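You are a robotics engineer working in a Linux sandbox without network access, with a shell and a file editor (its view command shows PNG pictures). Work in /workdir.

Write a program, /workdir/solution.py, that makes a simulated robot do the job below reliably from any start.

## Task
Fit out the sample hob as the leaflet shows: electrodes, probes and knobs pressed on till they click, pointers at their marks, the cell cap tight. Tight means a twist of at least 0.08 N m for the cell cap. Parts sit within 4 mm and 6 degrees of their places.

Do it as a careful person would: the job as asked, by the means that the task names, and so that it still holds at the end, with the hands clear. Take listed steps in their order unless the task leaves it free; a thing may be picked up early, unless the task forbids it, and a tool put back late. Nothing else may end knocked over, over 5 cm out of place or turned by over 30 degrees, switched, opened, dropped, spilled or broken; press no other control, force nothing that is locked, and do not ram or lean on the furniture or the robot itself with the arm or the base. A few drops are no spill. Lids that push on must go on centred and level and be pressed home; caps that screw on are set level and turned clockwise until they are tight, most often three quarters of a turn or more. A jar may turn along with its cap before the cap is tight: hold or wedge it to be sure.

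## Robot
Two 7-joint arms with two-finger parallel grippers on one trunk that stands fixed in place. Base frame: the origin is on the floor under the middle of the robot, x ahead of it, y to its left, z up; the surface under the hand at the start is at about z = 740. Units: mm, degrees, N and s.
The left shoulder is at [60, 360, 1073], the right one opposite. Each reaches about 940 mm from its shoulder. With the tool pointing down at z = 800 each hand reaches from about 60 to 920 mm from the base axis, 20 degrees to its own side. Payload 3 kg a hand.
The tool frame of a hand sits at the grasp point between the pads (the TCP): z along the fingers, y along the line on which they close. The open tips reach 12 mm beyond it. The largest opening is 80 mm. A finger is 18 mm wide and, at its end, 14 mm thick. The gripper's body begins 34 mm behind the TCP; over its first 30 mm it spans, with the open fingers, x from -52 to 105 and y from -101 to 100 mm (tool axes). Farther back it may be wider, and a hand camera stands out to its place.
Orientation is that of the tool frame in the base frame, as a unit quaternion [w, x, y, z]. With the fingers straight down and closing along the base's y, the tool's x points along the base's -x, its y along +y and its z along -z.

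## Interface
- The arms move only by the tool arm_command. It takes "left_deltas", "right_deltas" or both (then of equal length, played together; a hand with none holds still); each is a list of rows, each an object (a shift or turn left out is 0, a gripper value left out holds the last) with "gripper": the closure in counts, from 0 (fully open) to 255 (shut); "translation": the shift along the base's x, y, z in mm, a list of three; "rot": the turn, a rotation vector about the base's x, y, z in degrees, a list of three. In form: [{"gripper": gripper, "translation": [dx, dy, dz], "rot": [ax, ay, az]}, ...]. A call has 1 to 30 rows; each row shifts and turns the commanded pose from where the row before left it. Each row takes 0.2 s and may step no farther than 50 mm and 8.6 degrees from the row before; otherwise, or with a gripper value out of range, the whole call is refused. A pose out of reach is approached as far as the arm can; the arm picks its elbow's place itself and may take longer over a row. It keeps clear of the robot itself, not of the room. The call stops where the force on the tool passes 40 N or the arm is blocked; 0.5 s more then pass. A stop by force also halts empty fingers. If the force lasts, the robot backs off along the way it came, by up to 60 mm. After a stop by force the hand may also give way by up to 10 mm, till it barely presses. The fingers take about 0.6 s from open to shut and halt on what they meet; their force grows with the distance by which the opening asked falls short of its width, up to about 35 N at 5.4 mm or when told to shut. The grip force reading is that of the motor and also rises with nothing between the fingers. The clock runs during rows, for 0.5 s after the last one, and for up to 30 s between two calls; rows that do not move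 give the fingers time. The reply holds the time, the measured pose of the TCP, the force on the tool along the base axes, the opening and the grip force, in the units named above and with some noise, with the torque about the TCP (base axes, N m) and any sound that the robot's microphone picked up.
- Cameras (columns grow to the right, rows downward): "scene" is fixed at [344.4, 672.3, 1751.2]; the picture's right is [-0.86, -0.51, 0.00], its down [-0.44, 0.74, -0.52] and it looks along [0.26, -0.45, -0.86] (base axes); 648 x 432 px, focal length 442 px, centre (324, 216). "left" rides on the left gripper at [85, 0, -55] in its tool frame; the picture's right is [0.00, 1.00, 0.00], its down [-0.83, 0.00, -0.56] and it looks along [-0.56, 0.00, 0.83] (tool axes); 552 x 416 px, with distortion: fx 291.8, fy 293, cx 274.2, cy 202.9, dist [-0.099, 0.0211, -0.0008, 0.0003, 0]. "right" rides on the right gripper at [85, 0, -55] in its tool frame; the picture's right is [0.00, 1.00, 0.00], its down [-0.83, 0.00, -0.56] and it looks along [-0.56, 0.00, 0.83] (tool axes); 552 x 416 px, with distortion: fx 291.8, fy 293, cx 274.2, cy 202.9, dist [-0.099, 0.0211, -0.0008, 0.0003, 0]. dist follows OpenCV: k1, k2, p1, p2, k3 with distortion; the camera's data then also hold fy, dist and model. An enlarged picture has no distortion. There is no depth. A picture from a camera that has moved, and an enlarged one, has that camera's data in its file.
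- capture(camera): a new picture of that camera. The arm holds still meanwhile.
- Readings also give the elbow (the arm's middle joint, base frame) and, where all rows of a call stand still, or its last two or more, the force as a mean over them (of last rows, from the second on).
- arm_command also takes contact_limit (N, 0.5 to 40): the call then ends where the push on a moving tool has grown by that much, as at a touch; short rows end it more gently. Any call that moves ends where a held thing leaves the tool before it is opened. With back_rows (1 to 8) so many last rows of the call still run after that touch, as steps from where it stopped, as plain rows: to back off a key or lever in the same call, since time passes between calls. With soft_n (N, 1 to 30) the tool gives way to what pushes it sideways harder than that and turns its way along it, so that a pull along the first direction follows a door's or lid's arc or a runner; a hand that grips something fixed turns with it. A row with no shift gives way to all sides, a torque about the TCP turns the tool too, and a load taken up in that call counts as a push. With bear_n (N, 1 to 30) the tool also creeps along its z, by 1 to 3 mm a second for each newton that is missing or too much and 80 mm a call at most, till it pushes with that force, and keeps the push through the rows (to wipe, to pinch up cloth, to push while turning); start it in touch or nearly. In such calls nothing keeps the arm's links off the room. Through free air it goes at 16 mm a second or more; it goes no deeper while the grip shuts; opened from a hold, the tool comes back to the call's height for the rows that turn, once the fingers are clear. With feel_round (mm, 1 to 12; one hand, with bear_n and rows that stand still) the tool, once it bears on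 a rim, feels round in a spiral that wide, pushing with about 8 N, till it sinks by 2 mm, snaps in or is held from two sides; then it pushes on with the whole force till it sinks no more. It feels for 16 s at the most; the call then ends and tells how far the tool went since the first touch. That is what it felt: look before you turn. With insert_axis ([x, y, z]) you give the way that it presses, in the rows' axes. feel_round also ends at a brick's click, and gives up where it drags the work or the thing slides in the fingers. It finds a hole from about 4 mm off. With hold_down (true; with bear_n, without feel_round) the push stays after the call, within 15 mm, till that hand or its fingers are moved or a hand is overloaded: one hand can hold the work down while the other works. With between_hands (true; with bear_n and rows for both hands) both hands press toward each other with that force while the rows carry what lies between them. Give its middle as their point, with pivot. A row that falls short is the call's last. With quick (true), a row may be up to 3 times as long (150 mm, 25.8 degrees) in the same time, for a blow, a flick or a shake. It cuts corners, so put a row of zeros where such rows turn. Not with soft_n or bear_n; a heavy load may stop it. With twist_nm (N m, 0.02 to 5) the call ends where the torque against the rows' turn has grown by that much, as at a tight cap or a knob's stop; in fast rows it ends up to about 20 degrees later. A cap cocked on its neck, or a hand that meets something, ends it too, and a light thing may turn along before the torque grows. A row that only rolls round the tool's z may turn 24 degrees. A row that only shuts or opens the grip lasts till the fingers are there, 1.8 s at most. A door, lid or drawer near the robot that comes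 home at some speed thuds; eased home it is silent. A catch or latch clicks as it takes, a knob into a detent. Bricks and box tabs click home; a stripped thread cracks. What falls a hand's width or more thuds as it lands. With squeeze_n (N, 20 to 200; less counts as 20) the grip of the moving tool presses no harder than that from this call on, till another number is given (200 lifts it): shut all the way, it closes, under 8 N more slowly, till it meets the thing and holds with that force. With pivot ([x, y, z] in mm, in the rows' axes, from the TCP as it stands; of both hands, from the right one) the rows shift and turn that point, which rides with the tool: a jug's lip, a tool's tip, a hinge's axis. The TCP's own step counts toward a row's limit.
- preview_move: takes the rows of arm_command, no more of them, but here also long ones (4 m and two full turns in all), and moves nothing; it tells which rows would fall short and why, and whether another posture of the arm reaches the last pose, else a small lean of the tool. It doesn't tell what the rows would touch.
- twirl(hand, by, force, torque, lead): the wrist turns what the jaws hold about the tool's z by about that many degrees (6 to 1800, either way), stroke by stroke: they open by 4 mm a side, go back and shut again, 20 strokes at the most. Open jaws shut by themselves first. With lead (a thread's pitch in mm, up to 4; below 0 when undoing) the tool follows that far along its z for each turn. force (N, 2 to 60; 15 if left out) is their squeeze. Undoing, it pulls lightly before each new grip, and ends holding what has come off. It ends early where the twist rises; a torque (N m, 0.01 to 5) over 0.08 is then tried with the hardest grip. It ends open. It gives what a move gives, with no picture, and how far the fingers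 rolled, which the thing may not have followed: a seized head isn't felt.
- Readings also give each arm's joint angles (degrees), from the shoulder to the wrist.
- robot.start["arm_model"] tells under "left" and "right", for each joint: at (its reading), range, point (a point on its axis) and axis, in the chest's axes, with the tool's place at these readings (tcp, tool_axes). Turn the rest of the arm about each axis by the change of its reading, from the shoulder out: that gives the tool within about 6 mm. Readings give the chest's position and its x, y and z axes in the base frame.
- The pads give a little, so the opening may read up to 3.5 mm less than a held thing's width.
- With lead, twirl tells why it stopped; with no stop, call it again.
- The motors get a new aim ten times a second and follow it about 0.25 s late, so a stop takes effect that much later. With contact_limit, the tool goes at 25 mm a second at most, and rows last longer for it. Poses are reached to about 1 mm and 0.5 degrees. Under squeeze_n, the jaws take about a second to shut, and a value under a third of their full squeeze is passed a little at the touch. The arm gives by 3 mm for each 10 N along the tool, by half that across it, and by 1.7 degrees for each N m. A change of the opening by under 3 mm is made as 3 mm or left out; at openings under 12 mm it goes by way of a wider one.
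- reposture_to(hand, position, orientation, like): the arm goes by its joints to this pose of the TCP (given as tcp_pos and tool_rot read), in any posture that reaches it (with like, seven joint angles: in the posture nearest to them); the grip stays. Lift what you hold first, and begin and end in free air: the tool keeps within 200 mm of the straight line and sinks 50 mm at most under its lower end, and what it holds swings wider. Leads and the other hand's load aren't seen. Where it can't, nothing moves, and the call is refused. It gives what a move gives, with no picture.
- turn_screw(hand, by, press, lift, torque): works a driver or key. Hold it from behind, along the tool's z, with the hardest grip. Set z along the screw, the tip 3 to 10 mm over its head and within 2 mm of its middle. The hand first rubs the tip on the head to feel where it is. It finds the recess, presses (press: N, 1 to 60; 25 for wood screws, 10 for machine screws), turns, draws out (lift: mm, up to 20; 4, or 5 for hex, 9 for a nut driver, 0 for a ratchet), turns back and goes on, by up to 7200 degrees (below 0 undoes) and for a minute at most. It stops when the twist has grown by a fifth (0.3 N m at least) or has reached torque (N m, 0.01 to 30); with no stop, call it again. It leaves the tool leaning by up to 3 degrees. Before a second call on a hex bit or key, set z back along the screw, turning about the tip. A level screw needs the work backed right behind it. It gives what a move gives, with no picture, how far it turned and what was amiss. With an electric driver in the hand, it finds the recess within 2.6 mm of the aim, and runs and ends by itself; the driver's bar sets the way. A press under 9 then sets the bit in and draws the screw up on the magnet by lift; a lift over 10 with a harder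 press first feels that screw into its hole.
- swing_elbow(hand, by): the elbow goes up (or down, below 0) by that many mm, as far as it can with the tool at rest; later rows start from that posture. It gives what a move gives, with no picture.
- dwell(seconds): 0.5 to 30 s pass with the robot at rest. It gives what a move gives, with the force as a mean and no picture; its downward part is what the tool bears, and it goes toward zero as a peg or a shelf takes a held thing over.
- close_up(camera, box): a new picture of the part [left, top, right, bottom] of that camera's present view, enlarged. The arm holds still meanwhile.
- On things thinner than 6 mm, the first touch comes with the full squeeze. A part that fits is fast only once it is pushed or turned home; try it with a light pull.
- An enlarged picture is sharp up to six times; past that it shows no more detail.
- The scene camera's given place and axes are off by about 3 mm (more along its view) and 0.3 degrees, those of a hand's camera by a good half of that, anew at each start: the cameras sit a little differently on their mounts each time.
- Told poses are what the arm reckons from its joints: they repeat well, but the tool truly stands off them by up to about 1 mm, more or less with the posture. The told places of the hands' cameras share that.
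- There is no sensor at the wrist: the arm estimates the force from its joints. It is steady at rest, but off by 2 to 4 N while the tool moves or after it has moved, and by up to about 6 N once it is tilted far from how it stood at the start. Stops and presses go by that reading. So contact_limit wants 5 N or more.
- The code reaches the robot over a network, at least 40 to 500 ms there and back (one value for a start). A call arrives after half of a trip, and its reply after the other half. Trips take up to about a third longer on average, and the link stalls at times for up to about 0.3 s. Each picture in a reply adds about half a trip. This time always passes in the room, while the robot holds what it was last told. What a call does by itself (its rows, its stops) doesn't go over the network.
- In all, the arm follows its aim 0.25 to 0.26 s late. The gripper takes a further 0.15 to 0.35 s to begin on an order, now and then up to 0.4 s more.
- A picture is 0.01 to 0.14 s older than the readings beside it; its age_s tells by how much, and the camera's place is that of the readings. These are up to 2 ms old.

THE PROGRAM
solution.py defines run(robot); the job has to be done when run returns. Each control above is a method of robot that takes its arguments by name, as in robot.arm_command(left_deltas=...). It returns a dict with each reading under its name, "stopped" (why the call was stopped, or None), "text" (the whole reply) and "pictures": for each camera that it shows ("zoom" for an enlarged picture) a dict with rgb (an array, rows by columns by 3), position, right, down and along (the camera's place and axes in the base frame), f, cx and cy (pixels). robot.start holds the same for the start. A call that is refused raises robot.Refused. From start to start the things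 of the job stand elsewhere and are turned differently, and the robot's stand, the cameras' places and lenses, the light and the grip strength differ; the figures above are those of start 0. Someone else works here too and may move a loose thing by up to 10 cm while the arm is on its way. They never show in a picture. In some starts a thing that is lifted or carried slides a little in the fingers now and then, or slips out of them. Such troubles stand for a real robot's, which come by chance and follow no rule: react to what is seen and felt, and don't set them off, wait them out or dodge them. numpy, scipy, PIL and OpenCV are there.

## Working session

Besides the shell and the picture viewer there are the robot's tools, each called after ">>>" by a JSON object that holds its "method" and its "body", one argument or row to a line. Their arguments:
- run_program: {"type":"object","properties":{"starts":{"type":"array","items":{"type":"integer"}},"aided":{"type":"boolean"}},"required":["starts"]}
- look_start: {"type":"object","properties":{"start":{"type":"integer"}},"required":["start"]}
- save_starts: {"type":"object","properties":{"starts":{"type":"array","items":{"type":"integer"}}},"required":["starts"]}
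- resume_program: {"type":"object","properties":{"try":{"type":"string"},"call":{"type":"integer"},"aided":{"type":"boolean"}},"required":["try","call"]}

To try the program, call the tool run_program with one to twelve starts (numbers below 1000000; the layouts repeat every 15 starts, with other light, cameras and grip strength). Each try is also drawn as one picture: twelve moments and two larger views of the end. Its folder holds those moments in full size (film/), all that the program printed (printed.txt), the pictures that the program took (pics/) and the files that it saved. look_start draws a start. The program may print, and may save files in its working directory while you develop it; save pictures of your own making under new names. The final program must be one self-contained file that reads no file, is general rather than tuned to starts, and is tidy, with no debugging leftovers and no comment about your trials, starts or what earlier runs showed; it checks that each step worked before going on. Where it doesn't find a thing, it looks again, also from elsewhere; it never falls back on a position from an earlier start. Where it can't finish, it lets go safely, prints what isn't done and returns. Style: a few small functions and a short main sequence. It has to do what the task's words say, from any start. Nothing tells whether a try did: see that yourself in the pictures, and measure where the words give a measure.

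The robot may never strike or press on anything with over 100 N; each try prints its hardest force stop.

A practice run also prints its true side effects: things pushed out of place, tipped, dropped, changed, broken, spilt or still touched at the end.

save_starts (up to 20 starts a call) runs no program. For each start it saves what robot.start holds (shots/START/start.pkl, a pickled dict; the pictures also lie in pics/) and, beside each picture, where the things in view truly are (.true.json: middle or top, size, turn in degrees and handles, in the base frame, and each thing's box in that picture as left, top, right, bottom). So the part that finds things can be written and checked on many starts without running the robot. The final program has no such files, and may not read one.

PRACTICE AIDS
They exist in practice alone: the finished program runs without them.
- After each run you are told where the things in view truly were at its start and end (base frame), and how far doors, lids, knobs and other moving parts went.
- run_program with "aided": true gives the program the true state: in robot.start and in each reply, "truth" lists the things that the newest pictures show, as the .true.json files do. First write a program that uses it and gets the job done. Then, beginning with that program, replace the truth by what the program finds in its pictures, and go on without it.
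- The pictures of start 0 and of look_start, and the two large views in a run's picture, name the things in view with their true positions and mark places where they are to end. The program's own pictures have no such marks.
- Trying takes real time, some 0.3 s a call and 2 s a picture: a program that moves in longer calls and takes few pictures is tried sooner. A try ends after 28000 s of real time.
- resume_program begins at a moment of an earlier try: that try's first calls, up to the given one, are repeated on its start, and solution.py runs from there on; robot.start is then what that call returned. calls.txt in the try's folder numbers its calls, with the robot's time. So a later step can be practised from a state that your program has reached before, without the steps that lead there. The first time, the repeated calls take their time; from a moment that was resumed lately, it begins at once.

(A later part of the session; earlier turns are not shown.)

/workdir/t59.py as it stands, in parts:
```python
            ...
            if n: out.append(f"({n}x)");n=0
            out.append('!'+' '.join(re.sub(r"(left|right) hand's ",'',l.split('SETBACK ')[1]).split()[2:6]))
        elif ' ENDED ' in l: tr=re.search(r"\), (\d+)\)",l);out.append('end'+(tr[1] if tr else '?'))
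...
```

```bash
cd /workdir && for d in runs/042_start*; do echo "$d snaps=$(grep -c 'heard: snap' $d/log.txt) $(tail -1 $d/printed.txt | cut -c1-100)"; done; sq() { sed -E "s/(left|right) hand's //g; s/  +/ /g; s/\[ /[/g; s/ \]/]/g; s/^[0-9]+s //" | cut -c1-160; }; grep -n -B14 -A22 "doesn't go in" runs/042_start157/log.txt | sq | head -60
```

```text
runs/042_start142 snaps=6 The hob is fitted out.
runs/042_start147 snaps=6 The hob is fitted out.
runs/042_start148 snaps=6 The hob is fitted out.
runs/042_start149 snaps=6 The hob is fitted out.
runs/042_start150 snaps=6 The hob is fitted out.
runs/042_start151 snaps=6 The hob is fitted out.
runs/042_start152 snaps=6 The hob is fitted out.
runs/042_start153 snaps=6 The hob is fitted out.
runs/042_start154 snaps=6 The hob is fitted out.
runs/042_start155 snaps=6 The hob is fitted out.
runs/042_start156 snaps=6 The hob is fitted out.
runs/042_start157 snaps=6 The hob is fitted out.
109-487s c282 p66 HELD cell cap [0.3 0.5 3.] [-0.6 3.1 -0.6] 0.69 open 30.8 31.1
110-492s c284 p66 DOWN cell cap 1.1 entry 17.0 [-0.6 -0.2 1.1 0.5 0. 0.1] [0.3 -0.5 2.7]
111-496s c288 p67 SEAT cell cap [0.2 0.2 0.] 0.79 [0.2 0.2 0.1] 0.05 0.79 0
112-568s c292 p67 ! fingers rolled: 886.0
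113-568s c292 p67 ! strokes: 7
114-568s c292 p67 ! stopped: the twist at the wrist rose to the torque asked for
115-568s c292 p67 TWIRL [685.3 100.5 825.3 -127.5 -0.6 -0.2] the twist at the wrist rose to the torque asked for
116-571s c295 p68 SEAT cell cap [-0. 0.4 -0.] 0.69 [-0.1 0.5 -0.1] 0.34 0.74 0
117-575s c297 p69 LOC knob seal [4.7 -0.1 0.] 0.85
118-575s c297 p69 PLAN knob seal [561.7 569.1 740.] 1.5 [561.7 569.1 753.3 -135. 0. 0.] 58 left
119-579s c301 p70 HELD knob seal [-0.4 0.1 -0.6] [-0.8 0.2 0.] 0.88 open 40.4 17.5
120-584s c304 p71 HELD knob seal [0. 0. 0.] [-0.7 -0.1 0.] 0.84 open 40.4 17.1
121-588s c306 p71 DOWN knob seal 16.06 entry 21.0 [-0.5 -0.2 16.1 -0. -0.1 -0.1] [-1.1 -0.1 0.1]
122-590s c308 p72 HELD knob seal [0.2 -0.1 0.3] [4.3 -19.6 0.8] 0.52 open 40.0 17.2
123:590s c308 p72 SETBACK knob seal the knob seal doesn't go in
124-593s c310 p72 ASIDE knob seal [590. 570. 739.9] 20.22 -> 5 0.0 [586.8 569.2 754.6 -154.7 14.6 3.4]
125-605s c319 p73 LOC knob seal [0.8 0.2 0.] 0.88
126-605s c319 p73 PLAN knob seal [590.5 570.1 741.8] 1.84 [590.5 570.1 755.1 -150. 0. 0.] 58 left
127-609s c323 p74 HELD knob seal [-1.3 0. -1.] [0.6 0.5 -0.] 0.92 open 38.5 10.9
128-614s c326 p75 HELD knob seal [-0. 0.1 -0.1] [0.7 -0.1 -0.] 0.88 open 38.5 10.9
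129-619s c328 p75 DOWN knob seal 1.9 entry 21.0 [1.1 1. 1.9 -0.2 0.1 -0.2] [0. 2. 6.1]
130-623s c332 p76 SEAT knob seal [-0.9 0.1 0.] 0.78 [-0.7 0.1 0.3] 0.13 0.8 0
131-628s c335 p77 LOC knob seal [-0.5 3. 0.] 0.84
132-628s c335 p77 PLAN knob seal [581.8 -401. 740.] 0.0 [581.8 -401. 753.3 45. 0. 0.] 58 right
133-633s c339 p78 HELD knob seal [-0.2 0.2 -0.3] [-0. 0.3 0.] 0.88 open 39.6 17.2
134-638s c342 p79 HELD knob seal [-0.1 0.1 -0.1] [-0. -0. 0.] 0.81 open 39.6 17.0
135-642s c344 p79 DOWN knob seal 0.35 entry 21.0 [-0.6 0.5 0.3 -0. -0.1 0.] [-1. 0.4 1.4]
136-646s c348 p80 SEAT knob seal [-0.5 -0.2 0.] 0.78 [-0.5 -0.3 0.2] 0.22 0.79 0
137-649s c350 p81 LOC knob [1.1 5.4 0.] 0.81
138-649s c350 p81 PLAN knob [613.9 -140.1 740.] 6.29 [613.9 -140.1 757.5 185.2 0. 0.] 48 right
139-659s c354 p82 HELD knob [0.2 0.2 0.2] [0.3 -0.1 -0.] 0.95 open 34.8 31.1
140-663s c357 p83 HELD knob [-0.1 0.2 -0.3] [0.3 -0.3 -0.] 0.89 open 34.8 31.4
141-667s c359 p83 DOWN knob 2.55 entry 14.0 [-0.2 -0. 2.6 0.1 -0.2 -0.2] [0.4 -0.4 0.8]
142-671s c360 p83 ! heard: snap
143-671s c360 p83 PRESS [684.4 25.1 823.4 194.8 0.4 -0.1] [-0.5 -1.3 1.5] True
144-674s c364 p84 SEAT knob [-0.4 -0.1 -0.] 0.73 [-0.3 -0. 0.2] 0.05 0.73 0
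145-680s c367 p85 LOC knob [5.8 0.7 0.] 0.84
```

```bash
cd /workdir && cat src/a_head.py src/b_vision.py
```

```text
"""Fits out the sample hob, step by step in the order of its leaflet.

Lengths are in mm and angles in degrees.  A hand pose is the array (x, y, z, yaw, lean x,
lean y); its lean points the way that the fingertips stand off the vertical.  The place of
a thing is the middle of its foot.
"""
from contextlib import suppress
from dataclasses import KW_ONLY, dataclass, field
from functools import cached_property
from itertools import groupby, product

import cv2
import numpy as np
from scipy.ndimage import map_coordinates, uniform_filter1d
from scipy.optimize import least_squares
from scipy.spatial.transform import Rotation


class Setback(Exception):
    """A step didn't go as planned."""


class Missing(Setback):
    """A search from all round didn't find a part."""


# ------------------------------------------------------------------ geometry

def polar(radius, angle, z=0.0):
    a = np.radians(angle)
    return np.stack(np.broadcast_arrays(radius * np.cos(a), radius * np.sin(a), z), -1)


def bearing(vector):
    return np.degrees(np.arctan2(vector[1], vector[0]))


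def wrap(angle, period=360):
    return (angle + period / 2) % period - period / 2


def grid(*axes):
    return np.stack(np.meshgrid(*axes, indexing="ij"), -1).reshape(-1, len(axes)).astype(float)


def span(half, step):
    return np.arange(-(half // step), half // step + 1) * step


def rotation(vector):
    return Rotation.from_rotvec(vector, degrees=True).as_matrix()


def spun(yaw):
    return rotation([0, 0, yaw])


def axes_of(pose):
    return rotation([pose[5], -pose[4], 0]) @ spun(pose[3]) @ np.diag([-1, 1, -1])


def pose_at(point, heading=0, tilt=0, spin=0, tool_point=(0, 0, 0)):
    """The pose that has tool_point at point and leans by tilt towards heading."""
    pose = np.r_[point, heading + spin, polar(tilt, heading)[:2]].astype(float)
    pose[:3] -= axes_of(pose) @ tool_point
    return pose


def pose_from(point, axes):
    lean = polar(np.degrees(np.arccos(min(1, -axes[2, 2]))), bearing(axes[:, 2]))[:2]
    yaw = -bearing((axes_of(np.r_[0, 0, 0, 0, lean]).T @ axes)[:, 0])
    return np.r_[point, yaw, lean]


def tipped(pose, turn, about):
    return pose_from(about + turn @ (pose[:3] - about), turn @ axes_of(pose))


def tilt_of(axes):
    return np.degrees(np.arccos(np.clip(axes[2, 2], -1, 1)))


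def leaning(tilt, heading):
    """The turn that takes an upright thing's top towards heading."""
    return rotation(polar(tilt, heading + 90))


def angle_between(a, b):
    return np.degrees(np.arctan2(np.linalg.norm(np.cross(a, b)), a @ b))


def near(point, places, within=9):
    """Whether a point lies straight over or under one of the places."""
    return any(np.hypot(*(point - place)[:2]) < within for place in places)


def shifted(pose, by):
    return pose + np.r_[by, 0, 0, 0]


def raised(pose, by):
    return shifted(pose, (0, 0, by))


# ------------------------------------------------------------------ the hob and its parts

@dataclass(eq=False)
class Shape:
    """A turned shape; its profile of (radius, height) runs anticlockwise.  Stripes tell the
    colours at some heights, marks where its pointer or arms are."""
    name: str
    colour: str
    profile: list
    stripes: dict = None
    marks: list = ()
    mark_colour: str = ""
    period: int = 0

    def __post_init__(self):
        self.profile = np.array(self.profile, float)
        self.radius, self.height = self.profile.max(0)
        self.bore, self.top = self.profile[:, 0].min(), max([self.height] + [z for _, z in self.marks])
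        self.small = self.radius < 30
        self.tall, self.slender = self.height > self.radius, self.height > 3 * self.radius
        self.stripes = {colour: self.rings(heights, .4 * (self.bore - self.radius), 45) for colour, heights
                        in (self.stripes or {self.colour: [self.height / 2]}).items()}
        section = np.zeros((int(self.height * 4) + 3, int(self.radius * 4) + 3), np.uint8)
        cv2.fillPoly(section, [np.int32(self.profile * 4 + .5)], 1)
        self.section = cv2.erode(section, np.ones((3, 3), np.uint8)) > 0
        self.tops = (section * np.arange(len(section))[:, None]).max(0) / 4

    def contains(self, points):
        r = np.minimum(np.hypot(points[..., 0], points[..., 1]) * 4 + .5, len(self.tops) - 1)
        z = np.clip(points[..., 2] * 4 + .5, -1, len(self.section) - 1)
        return self.section[np.floor(z).astype(int), r.astype(int)]

    def rings(self, heights, margin=0, step=15):
        return polar(self.radius + margin, *grid(np.arange(0, 360, step), heights).T)

    def turns(self, step):
        """The turns about its axis after which the shape still fits its seat."""
        return range(0, 360, self.period or step)

    def attitudes(self, step):
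        """The ways that the shape may lie after a fall, that many degrees apart."""
        steepest = 135 if self.slender else 180 if self.tall else 90 if self.radius < 50 else 45
        for tilt in np.arange(0, steepest + 1, step):
            count = max(1, round(360 * np.sin(np.radians(tilt)) / step))
            yield from (leaning(tilt, 360 * i / count) for i in range(count))


ROD = [(0, 0), (2.2, 0), (2.5, 8.5), (5.45, 8.5), (5.45, 12.6), (5.45, 36.1)]
PROBE = Shape("flame probe", "copper", ROD + [(2.9, 36.1), (1.8, 43), (0, 43)],
              {"copper": [16, 24, 33], "brass": [10.5]})
ELECTRODE = Shape("electrode", "light", ROD + [(1.1, 36.1), (.6, 43), (0, 43)],
                  {"light": [16, 24, 33], "brass": [10.5]})
CENTRE_CAP = Shape("centre cap", "gold", [(10.4, 0), (14, 0), (14, 15), (13, 16), (0, 16), (0, 12),
                                          (9.4, 12), (9.4, 1)])
PAN = Shape("drip pan", "light", [(40, 0), (70, 0), (70, 14.4), (67.3, 14.4), (67.3, 3), (40, 3)])
CROWN = Shape("crown", "light", [(29.3, 0), (33, 0), (33, 7), (44, 7), (44, 19), (32, 19),
                                 (32, 26), (29.3, 26)])
RING = Shape("flame ring", "gold", [(35.5, 0), (45, 0), (45, 12.8), (33.8, 12.8), (33.8, 1.7)])
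SUPPORT = Shape("pan support", "dark", [(71.6, 0), (78.3, 0), (78.3, 10.4), (71.6, 10.4)],
                marks=[(r, 54) for r in (49, 56, 63, 69)] + [(75, z) for z in (22, 32, 42, 58)],
                mark_colour="dark", period=90)
CELL = Shape("cell", "copper", [(0, 0), (7, 0), (7, 33.3), (7, 47.4), (2.6, 47.4), (2.6, 50), (0, 50)],
             {"blue": [12, 19], "copper": [37, 44]})
CELL_CAP = Shape("cell cap", "red", [(12, 0), (16, 0), (16, 26), (15, 27), (0, 27), (0, 24), (12, 24)])
SEAL = Shape("knob seal", "light", [(4.7, 0), (22, 0), (22, 6), (5.5, 6), (4.7, 5)])
KNOB = Shape("knob", "dark", [(5, 0), (18, 0), (18, 21), (16, 23), (0, 23), (0, 14), (4.3, 14)],
             marks=[(r, 23.3) for r in (10, 12, 14, 16)], mark_colour="warm", period=360)
BURNER = Shape("burner", "dark", [(0, 0), (39, 0), (39, 12), (34, 12), (34, .3), (9, .3),
                                  (9, 33), (8, 34), (0, 34)])
NECK = Shape("neck", "dark", [(7.6, 0), (11.5, 0), (11.5, 12), (7.6, 12)])
ROD_HOLDER = Shape("holder", "light", [(0, 0), (8, 0), (8, 12), (0, 12)])
CELL_HOLDER = Shape("holder", "light", [(0, 0), (12, 0), (12, 16), (0, 16)])
SHAFT = Shape("shaft", "gold", [(0, 0), (4, 0), (4, 20), (3, 21), (0, 21)])

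LEAFLET = [(PROBE, ELECTRODE), (CENTRE_CAP, PAN), (CROWN,), (RING,), (SUPPORT,), (CELL,),
           (CELL_CAP,), (SEAL,), (KNOB,)]


# ------------------------------------------------------------------ vision

CAMERA_AT = np.array([85, 0, -55.])
CAMERA_AXES = np.array([[0, 1, 0], [-.827, 0, -.562], [-.562, 0, .827]])
MAT_TINT = np.array([.51, 1, .79])


def camera_of(pose):
    return pose[:3] + axes_of(pose) @ CAMERA_AT


class View:
    """A picture of a hand's camera, with the hand's pose and opening at that moment."""

    def __init__(self, picture, pose, opening, mount, mat=None):
        self.pose, self.opening = pose, opening
        self.rgb = cv2.GaussianBlur(np.float32(picture["rgb"]), (0, 0), 1) + 2
        u, _, vt = np.linalg.svd([picture["right"], picture["down"], picture["along"]])
        self.told_axes = u @ vt
        self.focal = np.array([picture["f"], picture.get("fy", picture["f"])])
        self.centre = np.array([picture["cx"], picture["cy"]]) - .5
        self.distortion = picture.get("dist", [0] * 5)
        self.mount(mount)
        red, green, blue = self.rgb.transpose(2, 0, 1)
        greens = self.rgb[(green > 1.5 * red) & (green > blue) & (green > 50)]
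        self.mat = np.median(greens, 0) if mat is None or len(greens) > .1 * red.size else mat

    def mount(self, error):
        """Corrects the camera's place on the hand and its told axes by a shift and a turn."""
        self.eye = camera_of(self.pose) + error[:3] @ self.told_axes
        self.axes = rotation(error[3:]) @ self.told_axes

    def project(self, points):
        q = (points - self.eye) @ self.axes.T
        x, y = (np.clip(q[..., i] / np.maximum(q[..., 2], 1), -1.3, 1.3) for i in (0, 1))
        k1, k2, p1, p2, _ = self.distortion
        r2 = x * x + y * y
        gain = 1 + r2 * (k1 + r2 * k2) + 2 * (p1 * y + p2 * x)
        return np.stack([x * gain + p2 * r2, y * gain + p1 * r2], -1) * self.focal + self.centre

    def sample(self, image, points):
        """The values of image where points show, and 0 outside it."""
        uv = np.float32(self.project(points))
        rows = uv.reshape(-1, uv.shape[-2], 2)
        parts = [cv2.remap(image, rows[i:i + 30000], None, cv2.INTER_LINEAR)
                 for i in range(0, len(rows), 30000)]
        return np.concatenate(parts).reshape(uv.shape[:-1] + image.shape[2:])

    @cached_property
    def clear(self):
        """1 in the picture, but 0 where the fingers show."""
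        mask = np.ones(self.rgb.shape[:2], np.float32)
        for side in (1, -1):
            finger = (FINGER + [0, self.opening / 2, 0]) * [1, side, 1]
            self.blot(mask, self.pose[:3] + finger @ axes_of(self.pose).T)
        return mask

    def blot(self, mask, points, value=0):
        cv2.fillConvexPoly(mask, cv2.convexHull(np.int32(self.project(points))), value)

    def colour(self, name):
        """Which pixels have that colour, with the green mat as the reference."""
        red, green, blue = np.log(self.rgb / self.mat * MAT_TINT).transpose(2, 0, 1)
        warmth, yellow = red - green, green - blue
        plain = (warmth > -.36) & (warmth < .25) & (yellow < .3)
        return self.clear * ({
            "light": plain & (green > -.4),
            "dark": (warmth > -.5) & (warmth < .3) & (green < -.45),
            "gold": (warmth > -.15) & (warmth < .45) & (yellow > .4),
            "brass": (warmth > -.12) & (warmth < .25) & (yellow > .15),
            "blue": yellow < -.4,
            "copper": (warmth > .25) & (yellow > .15),
            "red": (warmth > .6) & (yellow < .3),
            "warm": warmth > .4,
            "mat": warmth < -.4}[name])

    @cached_property
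    def edges(self):
        """For each pixel that lies on an edge, the unit vector at twice that edge's angle."""
        gy, gx = np.gradient(np.log(self.rgb + 20), axis=(0, 1))
        doubled = np.stack([(gx * gx - gy * gy).sum(2), (2 * gx * gy).sum(2)], -1)
        return doubled / (np.linalg.norm(doubled, axis=2, keepdims=True) + .02 ** 2)

    def behind_fingers(self, points):
        x, y, z = np.moveaxis((points - self.pose[:3]) @ axes_of(self.pose), -1, 0)
        gap = abs(y) - self.opening / 2
        return (abs(x) < 11) & (gap > -1) & (gap < 17 - np.minimum(z, 0)) & (z < 14)


def colour_pattern(shape):
    """Rings of points on a shape's top, which have its colour, and beside it, which haven't."""
    turn = np.arange(0, 360, 15)
    radii = shape.bore + (shape.radius - shape.bore) * np.array([.3, .5, .7])
    on = np.vstack([polar(r, turn, shape.tops[int(r * 4)]) for r in radii])
    margin = 3 + .4 * shape.height
    radii = [r for r in (shape.radius + margin, shape.bore - margin) if r > 0]
    return on, np.vstack([polar(r, turn, shape.height / 2) for r in radii])


def match_colour(view, colour, pattern, places):
    """How well a pattern's points show that colour, and lack it, at each of the places."""
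    image = cv2.GaussianBlur(view.colour(colour), (0, 0), 1)
    on, off = (view.sample(image, places[:, None] + points).mean(1) for points in pattern)
    return on * (1 - off)


def peak(scores, places, within):
    """The middle of the highest hill of scores, and its height."""
    hill = np.linalg.norm(places - places[scores.argmax()], axis=1) < within
    weights = hill * np.maximum(scores - .9 * scores.max(), 0) + 1e-12
    return weights @ places / weights.sum(), scores.max()


def marked_axes(view, shape, place, axes=np.eye(3)):
    """A shape's axes, turned the way that its pointer or arms point."""
    if not shape.marks:
        return axes
    angles = np.arange(0, shape.period, .5)
    turns = angles[:, None] + np.arange(0, 360, shape.period)
    points = np.hstack([polar(r, turns, z) for r, z in shape.marks]) @ axes.T + place
    share = view.sample(view.colour(shape.mark_colour), points).mean(1)
    if share.max() < .4:
        raise Setback(f"can't see how the {shape.name} is turned")
    weights = np.maximum(share - .7 * share.max(), 0)
    return axes @ spun(bearing(weights @ polar(1, angles * 360 / shape.period)) * shape.period / 360)


def visible_rims(view, shape, place, axes):
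    """Points on those edges of a shape that show in a view, and their directions."""
    eye, points, along = (view.eye - place) @ axes, [], []
    for (radius, z), (next_radius, next_z) in zip(shape.profile, np.roll(shape.profile, -1, 0)):
        turn = np.linspace(0, 360, int(min(6 * radius, 84)), endpoint=False)
        points.append(polar(radius, turn, z))
        along.append(polar(1, turn + 90))
        if 0 < radius < np.hypot(*eye[:2]) and next_z > z + 2:
            sides = bearing(eye) + np.array([-1, 1]) * np.degrees(np.arccos(radius / np.hypot(*eye[:2])))
            sides, heights = grid(sides, np.arange(z + 1, next_z, 1.5)).T
            points.append(polar(np.interp(heights, (z, next_z), (radius, next_radius)), sides, heights))
            along.append(np.tile([0, 0, 1], (len(points[-1]), 1)))
    points, along = np.vstack(points), np.vstack(along)
    sight = eye - points
    sight /= np.linalg.norm(sight, axis=1, keepdims=True)
    rays = points[:, None] + np.geomspace(1, 70, 40)[:, None] * sight[:, None]
    hidden = shape.contains(rays) | view.behind_fingers(place + rays @ axes.T)
    uv = view.project(place + points @ axes.T)
    shown = ~hidden.any(1) & (uv > 4).all(1) & (uv < np.subtract(view.rgb.shape[1::-1], 5)).all(1)
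    return points[shown], along[shown]


def image_normals(view, points, along):
    step = view.project(points + .01 * along) - view.project(points)
    return step[:, ::-1] * [1, -1] / np.linalg.norm(step, axis=1, keepdims=True)


def pixel_size(view, place):
    return (place - view.eye) @ view.axes[2] / view.focal[0]


def match_edges(view, shape, places, blur, axes=np.eye(3)):
    """How well a shape's edges agree with the picture's, at each of the places."""
    middle = places.mean(0)
    points, along = (a @ axes.T for a in visible_rims(view, shape, middle, axes))
    if len(points) < 12:
        return np.zeros(len(places))
    nx, ny = image_normals(view, middle + points, along).T
    edges = cv2.GaussianBlur(view.edges, (0, 0), blur / pixel_size(view, middle))
    seen = view.sample(edges, places[:, None] + points)
    return (seen[..., 0] * (nx * nx - ny * ny) + seen[..., 1] * 2 * nx * ny).mean(1)


def stripes_in(views, shape):
    """For each view and each of a shape's colours: the view, where it shows that colour, and
    points of the shape that have it."""
    return [(view, view.colour(colour), points) for view in views for colour, points in shape.stripes.items()]


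def match_pose(views, shape, spots, step, blur):
    """For each way that a shape may lie on one of the spots, its best score, place and axes."""
    stripes = stripes_in(views, shape)
    for axes in shape.attitudes(step):
        rims = shape.rings([0, shape.height]) @ axes.T
        places = spots - [*rims.mean(0)[:2], rims[:, 2].min()]
        scores = np.prod([match_edges(view, shape, places, blur, axes).clip(0) for view in views] +
                         [view.sample(image, places[:, None] + points @ axes.T).mean(1) + .15
                          for view, image, points in stripes], 0)
        yield scores.max(), places[scores.argmax()], axes


def best_of(guesses, count):
    return sorted(guesses, key=lambda guess: -guess[0])[:count]


def nearest_edges(view, shape, place, axes, within):
    """Pairs a shape's edge points with the picture's edges next to them."""
    points, along = visible_rims(view, shape, place, axes)
    world = place + points @ axes.T
    normals = image_normals(view, world, along @ axes.T)
    offsets = span(max(2.5, within / pixel_size(view, place)), .25)
    uv = view.project(world)[:, None] + offsets[:, None] * normals[:, None]
    shades = np.stack([map_coordinates(plane, [uv[..., 1], uv[..., 0]], order=1, mode="nearest")
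                       for plane in np.log(view.rgb + 20).transpose(2, 0, 1)], -1)
    slopes = uniform_filter1d(np.linalg.norm(np.gradient(shades, .25, axis=1), axis=2), 5, mode="mirror")
    best, rows = slopes.argmax(1), np.arange(len(points))
    weights = np.clip(slopes[rows, best] / .04 - .25, 0, 1) * (best > 1) * (best < len(offsets) - 2)
    return points, uv[rows, best], normals, weights


@dataclass
class Fit:
    """Support is the number of edge points that agree with the pictures, quality their share."""
    place: np.ndarray
    axes: np.ndarray
    mount: np.ndarray
    quality: float
    support: int


def fit_shape(views, shape, guesses, axes, freedom, within=1.5):
    """Fits a shape to the edges in views, from a guess at its place for each.  Freedom tells
    how far off its x, y and z, its tilt, its scale and, if it goes on, the six numbers of the
    camera's mount may be."""
    freedom, place, level = np.insert(freedom, 3, freedom[3]), np.mean(guesses, 0), axes

    def unpack(x, scaled=True):
        values = np.r_[x * freedom, np.zeros(6)]
        for view in views if len(freedom) > 6 else ():
            view.mount(values[6:12])
        turned = level @ rotation([*values[3:5], 0]) * (1 + values[5] * scaled)
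        return place + values[:3], turned, values[6:12]

    def misses(x):
        at, axes, _ = unpack(x)
        return np.concatenate([((view.project(at + points @ axes.T) - uv) * normals).sum(1)
                               for view, (points, uv, normals, _) in zip(views, pairs)])

    x = np.zeros(len(freedom))
    for reach in within * np.array([1, .7, .45, .3, .3]):
        pairs = [nearest_edges(view, shape, guess, axes, reach) for view, guess in zip(views, guesses)]
        weights = np.concatenate([pair[3] for pair in pairs])
        if reach == within and len(views) > 1:
            x = least_squares(lambda x: np.r_[misses(x) * weights / 4, x], x).x
        x = least_squares(lambda x: np.r_[misses(x) * weights, x], x, loss="cauchy",
                          f_scale=.8, max_nfev=12).x
        at, axes, _ = unpack(x)
        guesses = [at] * len(views)
    agree = (abs(misses(x)) < 1.2) & (weights > .1)
    return Fit(*unpack(x, False), agree.sum() / max(len(agree), 20), agree.sum())
```

```bash
cd /workdir && cat src/c_arm.py src/d_bench.py
```

```text
# ------------------------------------------------------------------ the arms

TIP = 12.5
FULL_STRETCH = 717


def block(xs, ys, zs, step=10):
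    """Points on the faces of a block."""
    points = grid(*(np.linspace(a, b, 2 + int(abs(b - a) / step)) for a, b in (xs, ys, zs)))
    return points[((points == points.min(0)) | (points == points.max(0))).any(1)]


PAD = grid(span(9, 1), [0], np.arange(-5, TIP + .1, .5))
FINGER = np.vstack([block((-9, 9), (0, 14), (-5, TIP), 5), block((-10, 10), (10, 26), (-30, -20))])
PALM = np.vstack([block((-22, 22), (-103, 103), (-100, -32)), block((-55, -30), (-18, 18), (-82, -42)),
                  block((30, 114), (-14, 14), (-84, -46)), block((-45, 45), (-45, 45), (-150, -100), 30)])
WRIST = np.array([(x, y, -np.sqrt(60 ** 2 - x * x)) for x, y in grid(span(50, 25), span(130, 13))])


class Arm:
    def __init__(self, robot, side):
        self.robot, self.side, self.reply = robot, side, robot.start
        self.sign = 1 if side == "left" else -1
        self.shoulder = np.array([60, 360 * self.sign, 1073])
        self.mount, self.mat, self.load, self.clicked = np.zeros(6), None, None, False

    def reading(self, name):
        return np.array(self.reply[f"{self.side}_{name}"], float)

    @property
    def pose(self):
        axes = Rotation.from_quat(np.roll(self.reading("tool_rot"), -1)).as_matrix()
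        return self.unwound(pose_from(self.reading("tcp_pos"), axes))

    @property
    def opening(self):
        return float(self.reading("opening"))

    def wrist_turn(self, pose):
        """How far the last joint stands from the middle of its range in that pose."""
        return wrap(pose[3] - bearing(pose[:3] - self.shoulder) + 45 * self.sign)

    def unwound(self, pose):
        yaw = self.wrist_turn(pose) + bearing(pose[:3] - self.shoulder) - 45 * self.sign
        return np.r_[pose[:3], yaw, pose[4:]]

    def wrist(self, pose):
        """The middle of the wrist in that pose, and the axis that it bends about."""
        along = axes_of(pose)[:, 2]
        across = np.cross(along, pose[:3] - self.shoulder)
        across /= np.linalg.norm(across)
        return pose[:3] - 207 * along - 88 * np.cross(across, along), across

    def stretch(self, pose):
        return np.linalg.norm(self.wrist(pose)[0] - self.shoulder)

    def reaches(self, pose):
        """Whether the arm gets to a pose with its elbow up and its wrist within its ranges."""
        way, stretch = self.wrist(pose)[0] - self.shoulder, self.stretch(pose)
        if stretch > FULL_STRETCH or abs(self.wrist_turn(pose)) > 148:
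            return False
        forearm = angle_between(way, [0, 0, 1]) + np.degrees(np.arccos(stretch / 786 + 60.6 / stretch))
        outwards, sideways, _ = np.r_[pose[4:], 0] @ spun(bearing(way))
        return forearm + outwards < 197 and abs(sideways) < 32

    def points(self, pose, opening):
        """Points on the outside of the fingers, the hand and the wrist."""
        finger = FINGER + [0, opening / 2, 0]
        hand = np.vstack([PALM, finger, finger * [1, -1, 1]]) @ axes_of(pose).T + pose[:3]
        middle, across = self.wrist(pose)
        return np.vstack([hand, middle + WRIST @ [np.cross(across, [0, 0, 1]), across, [0, 0, 1]]])

    def holds(self, width=None):
        """Whether the pads press on something, and on something of that width if it is given."""
        fits = width is None or width - 9 < self.opening < width + 3
        return fits and self.opening > 1 and self.reading("gripper_force") > 4

    def carries(self):
        """Whether the load is still between the pads, and not something thinner from under it."""
        return self.load and self.holds() and self.opening > self.load.width - 7

    def ask(self, control, **arguments):
        try:
            return getattr(self.robot, control)(**arguments)
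        except self.robot.Refused as refusal:
            raise Setback(f"{control} was refused: {refusal}") from None

    def play(self, rows, **guard):
        """Plays rows.  Returns whether a touch ended them."""
        self.reply = self.ask("arm_command", **{f"{self.side}_deltas": rows}, **guard)
        self.clicked |= "snap" in self.reply["text"]
        stopped = self.reply["stopped"]
        if stopped and "as much as was asked" not in stopped and "feel_round" not in guard:
            raise Setback(stopped)
        return bool(stopped)

    def go(self, *poses, step=45, rest=0, opening=None, **guard):
        """Moves from the measured pose through the poses.  Returns whether a touch ended that."""
        path = [self.pose]
        for pose, stride in zip(map(self.unwound, poses), np.broadcast_to(step, len(poses))):
            change = pose - path[-1]
            count = max(np.linalg.norm(change[:3]) / stride, np.linalg.norm(change[3:]) / 7)
            path += list(np.linspace(path[-1], pose, int(np.ceil(count - .01)) + 1)[1:])
        path += [path[-1]] * rest
        for first in range(0, len(path) - 1, 30):
            leg = path[first:first + 31]
            rows = [{"translation": (b - a)[:3].tolist(),
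                     "rot": Rotation.from_matrix(axes_of(b) @ axes_of(a).T).as_rotvec(True).tolist()}
                    for a, b in zip(leg, leg[1:])]
            if opening is not None:
                rows[0]["gripper"] = round(255 * (1 - opening / 80))
            if self.play(rows, **guard):
                return True
        if "out of reach" in self.reply["text"] and np.linalg.norm(self.pose - path[-1]) > 5:
            raise Setback("a pose was out of reach")
        return False

    def rise(self, by, step=15):
        self.play([{"translation": [0, 0, step]}] * round(by / step))

    def lower(self, *poses, step):
        """Moves through the poses, but only as far as a touch."""
        return self.go(*poses, step=step, contact_limit=6 if self.stretch(poses[-1]) < 708 else 10)

    def feel_in(self):
        """Feels round till the held part sinks into its seat.  Returns False if it slid off."""
        before = self.pose
        self.play([{}] * 2, bear_n=12, feel_round=3, insert_axis=[0, 0, -1])
        note("FELT", self.pose - before, self.reading("wrist_force"), (self.reply["stopped"] or "")[-70:-45])
        return near(self.pose, [before], 5)

    def grip(self, opening):
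        self.play([{"gripper": round(255 * (1 - opening / 80))}])

    def untwist(self):
        """Brings the elbow back over the arm where the shoulder has wound up."""
        joints = self.reading("joint angles")
        if max(abs(joints[0]) - 30, abs(joints[2])) > 65:
            note("UNTWIST", joints)
            self.go(np.r_[self.pose[:2], 1020, self.pose[3:]])
            with suppress(Setback):
                self.reply = self.ask(
                    "reposture_to", hand=self.side, position=self.reading("tcp_pos").tolist(),
                    orientation=self.reading("tool_rot").tolist(),
                    like=[0, abs(joints[1]), 0, joints[3], 0, *joints[5:]])

    def look(self, points=None):
        """A picture of the hand's camera; with points, an enlarged one that holds them."""
        if points is None:
            picture = self.ask("capture", camera=self.side)["pictures"][self.side]
        else:
            picture = self.ask("close_up", camera=self.side, box=self.box_round(points))["pictures"]["zoom"]
        view = View(picture, self.pose, self.opening, self.mount, self.mat)
        self.mat = view.mat
        return view

    def box_round(self, points):
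        camera, pose = self.robot.start["pictures"][self.side], self.pose
        size = np.array(camera["rgb"].shape[1::-1])
        q = (points - camera_of(pose)) @ axes_of(pose) @ CAMERA_AXES.T
        uv = q[:, :2] / np.maximum(q[:, 2:], 20) * camera["f"] + [camera["cx"], camera["cy"]]
        half = size / 2 * np.clip((np.ptp(uv, axis=0) / size).max(), .2, .999)
        middle = np.clip((uv.min(0) + uv.max(0)) / 2, half + .1, size - half - .1)
        return np.r_[middle - half, middle + half].tolist()


def camera_pose(point, distance, heading, tilt, spin):
    """The pose from which the hand's camera has point in its middle."""
    return pose_at(point, heading, tilt, spin, CAMERA_AT + distance * CAMERA_AXES[2])


# ------------------------------------------------------------------ the bench

TABLE, HOB_HEIGHT = 740, 58
CAP_LOOSE, CAP_TIGHT = (0, 0, 7), (0, 0, 2.5)


@dataclass
class Hold:
    """How a shape is gripped: at radius from its axis and between the heights low and high,
    across width, with the hand's heading turned by turn from the way to that spot.  The jaws
    open by gap more for taking it and by release for leaving it; they close to squeeze.  From
    drop above its seat downwards, it is on its guide; a snug one is felt onto that guide.
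    A push of click makes it snap in."""
    radius: float
    low: float
    high: float
    width: float
    turn: float = 0
    tilts: tuple = (0,)
    gap: float = 12
    release: float = 9
    squeeze: float = 0
    drop: float = 4.5
    snug: bool = False
    click: float = 0


STEEP = (0, 10, 15, 20, 25, 30, 35, 40, 45)
HOLDS = {
    PROBE: Hold(0, 22, 36, 11, tilts=STEEP[:5], drop=12, snug=True, click=18),
    ELECTRODE: Hold(0, 22, 36, 11, tilts=STEEP[:5], drop=6, snug=True, click=20),
    CENTRE_CAP: Hold(0, 3, 15, 28, tilts=STEEP, drop=7),
    PAN: Hold(68.6, 4.5, 14, 3, turn=90, gap=16, release=11, drop=7),
    CROWN: Hold(0, 19.7, 26, 66, tilts=STEEP, gap=14, release=12),
    RING: Hold(39.5, 5.3, 13, 11, turn=90, release=6),
    SUPPORT: Hold(54, 44, 58, 6, turn=180, tilts=STEEP, gap=20, release=14, drop=7),
    CELL: Hold(0, 39.5, 48, 14, snug=True),
    CELL_CAP: Hold(0, 9, 26, 32, tilts=STEEP, drop=2.5),
    SEAL: Hold(0, .8, 6, 44, gap=14, release=8, squeeze=36, drop=15),
    KNOB: Hold(0, 5, 21, 36, drop=8, snug=True, click=28),
}


@dataclass(eq=False)
class Thing:
    shape: Shape
    place: np.ndarray
    axes: np.ndarray = field(default_factory=lambda: np.eye(3))

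    @property
    def middle(self):
        return self.place + self.axes[:, 2] * self.shape.height / 2

    def bands(self):
        """Its upward faces as rows of x, y, inner radius, outer radius and height."""
        shape, (x, y, z) = self.shape, self.place
        if shape.slender:
            return [(x, y, 0, shape.radius, z + shape.height)]
        faces = zip(shape.profile, np.roll(shape.profile, -1, 0))
        rows = [(x, y, b[0], a[0], z + max(a[1], b[1])) for a, b in faces if b[0] < a[0]]
        for radius, turn in product(dict(shape.marks), range(0, 360, shape.period or 360)):
            rows.append((*(self.place + self.axes @ polar(radius, turn))[:2], 0, 4, z + shape.top))
        return rows

    def outline(self, margin=0):
        """Rings of points round its foot and its top."""
        return self.place + self.shape.rings([0, self.shape.top], margin) @ self.axes.T


@dataclass(eq=False)
class Part(Thing):
    """A loose thing.  Its seat lies at offset from a fixture; slot is its place in the rack.
    It is lost as long as it isn't known to stand upright at its place."""
    _: KW_ONLY
    arm: Arm
    fixture: Thing
    offset: np.ndarray = None
    seat_yaw: float = 0
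    slot: np.ndarray = None
    lost: bool = False
    seated: bool = False

    @property
    def seat(self):
        return Thing(self.shape, self.fixture.place + self.offset, spun(self.seat_yaw))

    def sits(self, within=3.5):
        """Whether it stands level in its seat, and turned the right way."""
        seat, period = self.seat, self.shape.period
        turn = wrap(bearing(self.axes[:, 0]) - self.seat_yaw, period) if period else 0
        x, y, z = self.place - seat.place
        down = abs(z) < max(2.5, self.shape.radius / 15)
        return down and np.hypot(x, y) < within and tilt_of(self.axes) < 4 and abs(turn) < 4

    def __str__(self):
        return f"{self.arm.side} hand's {self.shape.name}"


@dataclass
class Block:
    """A level block; middle lies on its top."""
    middle: np.ndarray
    yaw: float
    half: tuple

    def point(self, x, y, z=0):
        return self.middle + spun(self.yaw) @ [x, y, z]

    def covers(self, points, margin):
        local = (points[:, :2] - self.middle[:2]) @ spun(self.yaw)[:2, :2]
        return (abs(local) < np.add(self.half, margin)).all(1)

    def hides(self, thing, pose):
        """Whether it hides much of a thing from the camera of a hand in that pose."""
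        return np.mean([(self.covers(ray, 0) & (ray[:, 2] < self.middle[2] - 2)).any()
                        for ray in np.linspace(thing.outline(), camera_of(pose), 60, axis=1)]) > .15


@dataclass
class Bench:
    """What is known of the work place."""
    arms: list
    hob: Block = None
    rack: Block = None
    things: list = field(default_factory=list)
    setbacks: int = 0

    @property
    def table(self):
        return self.hob.middle[2] - HOB_HEIGHT

    def other(self, arm):
        return self.arms[arm is self.arms[0]]

    def parts(self, *shapes):
        return [thing for thing in self.things if thing.shape in (shapes or HOLDS)]

    def floor(self, points):
        """The spots on the table or on the hob under some points."""
        return np.c_[points[:, :2], self.table + HOB_HEIGHT * self.hob.covers(points, 0)]

    def relief(self, *without):
        """A function that gives the height of what stands within a margin of some points."""
        x, y, inner, outer, top = np.array(
            [band for thing in self.things if thing not in without for band in thing.bands()]).T

        def heights(points, margin):
            away = np.hypot(points[:, :1] - x, points[:, 1:2] - y)
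            tops = np.where((away > inner - margin) & (away < outer + margin), top, self.table).max(1)
            for solid in (self.hob, self.rack):
                tops = np.maximum(tops, solid.middle[2] * solid.covers(points, margin))
            return tops
        return heights

    def slots_for(self, part):
        """The free places in the rack that take a part, its own first."""
        rods = self.parts(PROBE, ELECTRODE)
        slots = [part.slot] + [rod.slot for rod in rods if rod.seated and part in rods]
        return slots if part.shape.slender else []

    def spare_place(self, part):
        """A free patch nearby, on the table or on the hob, where a part can be stood aside.
        Slender parts go by a corner of the hob, where the other hand has room to lean far over."""
        sign, relief = part.arm.sign, self.relief(part)
        if part.shape.slender:
            return self.hob.point(-96, 185 * sign)
        places = grid(np.arange(590, 790, 10), 100 + sign * np.arange(240, 500, 10), [self.table])
        if part.shape.small:
            places = np.vstack([places, self.hob.point(-10, 0), self.hob.point(-75, 165 * sign)])
        margins = part.shape.radius + np.array([5, 20, 35, 55, 80])
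        crowding = sum(relief(places, margin) > places[:, 2] for margin in margins)
        return places[np.argmin(300 * crowding + np.linalg.norm(places - part.place, axis=1))]


# ------------------------------------------------------------------ planning

def pose_cost(arm, pose, opening, relief):
    """How awkward a pose is: infinite out of reach or where the hand would touch something."""
    if not arm.reaches(pose):
        return np.inf
    cost = 1.5 * max(0, arm.stretch(pose) - 695) + max(0, abs(arm.wrist_turn(pose)) - 140)
    points = arm.points(pose, opening)
    points = points[points[:, 2] < TABLE + 125]
    for margin, price in ((10, 3), (5, 8), (3, 15), (2, 15), (1, 40), (0, np.inf)):
        above_pads = points[:, 2] > pose[2] + 15
        points = points[points[:, 2] < relief(points, margin) + .3 + margin * above_pads]
        if not len(points):
            break
        cost += price
    return cost


@dataclass
class Plan:
    cost: float = np.inf
    pose: np.ndarray = None
    opening: float = 0


class Load:
    """A part in the hand, with its place and axes in the tool's frame."""

    def __init__(self, arm, part, pose):
        self.arm, self.part, self.width = arm, part, arm.opening
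        self.set(part, pose)

    def set(self, thing, pose):
        tool = axes_of(pose)
        self.place, self.axes = (thing.place - pose[:3]) @ tool, tool.T @ thing.axes

    def at(self, pose):
        tool = axes_of(pose)
        return Thing(self.part.shape, pose[:3] + tool @ self.place, tool @ self.axes)

    def square_up(self):
        """Notes that pads which close across the part draw its axis into their middle plane."""
        hold, up = HOLDS[self.part.shape], self.axes[:, 2]
        if not hold.radius and self.arm.holds(hold.width):
            turn = Rotation.align_vectors(up * [1, 0, 1], up)[0].as_matrix()
            self.place = (self.place - self.place @ up * (up - turn @ up)) * [1, 0, 1]
            self.axes = turn @ self.axes

    def pose_for(self, place, axes):
        tool = axes @ self.axes.T
        return self.arm.unwound(pose_from(place - tool @ self.place, tool))


def plan_release(load, goal, turns, relief, coming_from):
    """The handiest of the poses in which the load stands at goal, turned by one of the turns."""
    arm, hold = load.arm, HOLDS[goal.shape]
    opening, best = hold.width + hold.release, Plan()
    for yaw in turns:
        pose = load.pose_for(goal.middle + spun(yaw) @ (goal.place - goal.middle), spun(yaw) @ goal.axes)
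        cost = pose_cost(arm, raised(pose, 4), opening, relief) + abs(pose[3] - coming_from[3]) / 60
        if cost < best.cost:
            best = Plan(cost, pose, opening)
    return best


def pinch(point, heading, tilt, spin, height, short):
    """The pose in which the pads reach down to point, and so much of their height has its
    middle that far short of point."""
    pad = PAD @ axes_of(pose_at((0, 0, 0), 0, tilt, spin)).T
    lowest = pad[:, 2].min()
    lead = pad[pad[:, 2] < lowest + height, 0].mean() + short
    return pose_at(point - polar(lead, heading, lowest), heading, tilt, spin)


def grasps(part, tilt, spin, short):
    """The poses all round a part in which the pads grip it."""
    hold = HOLDS[part.shape]
    for direction in range(0, 360, 90 if part.shape is SUPPORT else 15):
        point = part.place + polar(hold.radius, direction, hold.low)
        pose = pinch(point, direction + hold.turn, tilt, spin, hold.high - hold.low, short)
        yield part.arm.unwound(tipped(pose, part.axes, part.place))


def plan_grip(bench, part, goal, without=()):
    """The handiest grasp for taking a part to goal."""
    arm, hold, best = part.arm, HOLDS[part.shape], Plan()
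    relief, tilts = bench.relief(part, *without), STEEP if tilt_of(part.axes) > 5 else hold.tilts
    if part.shape.small and tilt_of(part.axes) > 55:
        return best
    for short, gap, tilt, spin in product((0, 3, 6), (hold.gap, 5), tilts, (180, 0)):
        price = 6 * short + 20 * (gap < hold.gap) + (tilt / 3 if spin else tilt)
        if price > best.cost or short and hold.radius:
            continue
        opening = hold.width + gap
        plans = [Plan(price + pose_cost(arm, pose, opening, relief) + abs(pose[3] - arm.pose[3]) / 60,
                      pose, opening) for pose in grasps(part, tilt, spin, short)]
        for plan in sorted(plans, key=lambda plan: plan.cost)[:None if part.shape.period else 1]:
            if plan.cost < best.cost:
                load = Load(arm, part, plan.pose)
                plan.cost += plan_release(load, goal, part.shape.turns(15), relief, plan.pose).cost
                best = min(best, plan, key=lambda plan: plan.cost)
    return best


def plan_rescue(bench, arm, part):
    """The grasp across a fallen part from which a hand can turn it farthest towards upright."""
    relief, best = bench.relief(part), Plan()
    up, outline = part.axes[:, 2], part.outline()
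    point = part.place + .6 * part.shape.height * up
    depths = np.array([1, .6]) * min(part.shape.radius - 1.2, 9)
    for short, depth, tilt, spin, heading in product(
            (0, 4, -4, 7, -7), depths, range(45, -1, -5), (0, 180), range(0, 360, 10)):
        pose = arm.unwound(pinch(point - [0, 0, depth], heading, tilt, spin, 2 * depth, short))
        camera_side, across, along = axes_of(pose).T
        short_of_upright = angle_between(-along, up) - (45 if camera_side @ up > 0 else 25)
        cost = (max(0, short_of_upright) + 1.5 * abs(angle_between(across, up) - 90) +
                4 * abs(short) + 15 * (depth < depths[0]))
        if cost < best.cost:
            opening = 2 * abs((outline - point) @ across).max() + 9
            plan = Plan(cost + pose_cost(arm, pose, opening, relief) / 5, pose, opening)
            best = min(best, plan, key=lambda plan: plan.cost)
    return best


def headroom(bench, arm, pose, margin):
    """How far the hand and its load stand above what lies within margin of them."""
    points, without = np.vstack([arm.points(pose, opening) for opening in (20, 80)]), []
    if arm.load:
        held, without = arm.load.at(pose), [arm.load.part]
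        discs = [held.outline(-share * held.shape.radius) for share in (0, .3, .7, 1)]
        points = np.vstack([points, *discs])
    return (points[:, 2] - bench.relief(*without)(points, margin)).min()


def travel(bench, arm, pose, **options):
    """Takes the hand up, over everything in between, and down to pose."""
    start, pose = arm.pose, arm.unwound(pose)
    level = max(p[2] + 18 - headroom(bench, arm, p, 18) for p in np.linspace(start, pose, 24))
    arm.go(raised(start, max(0, level - start[2])), raised(pose, max(0, level - pose[2])), pose,
           **options)


def descend(bench, arm, pose, height, step=10, **options):
    """Takes the hand that high over pose, or higher where that is tight, then down as far as a touch."""
    travel(bench, arm, raised(pose, max(height, 8 - headroom(bench, arm, pose, 6))), **options)
    arm.lower(pose, step=step)


def look_from(bench, arm, pose, points=None):
    """Takes the open hand to a pose, or higher where that is tight, and takes a picture."""
    if bench.hob:
        travel(bench, arm, raised(pose, max(0, 20 - headroom(bench, arm, pose, 18))), rest=2, opening=80)
    else:
        arm.go(pose, rest=2, opening=80)
    return arm.look(points)


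def park(bench, arm):
    home = np.r_[620, 100 + 460 * arm.sign, 980, arm.pose[3], 0, 0]
    home[3] += np.clip(arm.wrist_turn(home), -120, 120) - arm.wrist_turn(home)
    travel(bench, arm, home) if bench.hob else arm.go(home)


def call_up(bench, arm):
    """Takes the other arm out of this one's way."""
    other = bench.other(arm)
    if other.pose[2] < 970 or abs(other.pose[1] - 100) < 380:
        park(bench, other)
    arm.untwist()
```

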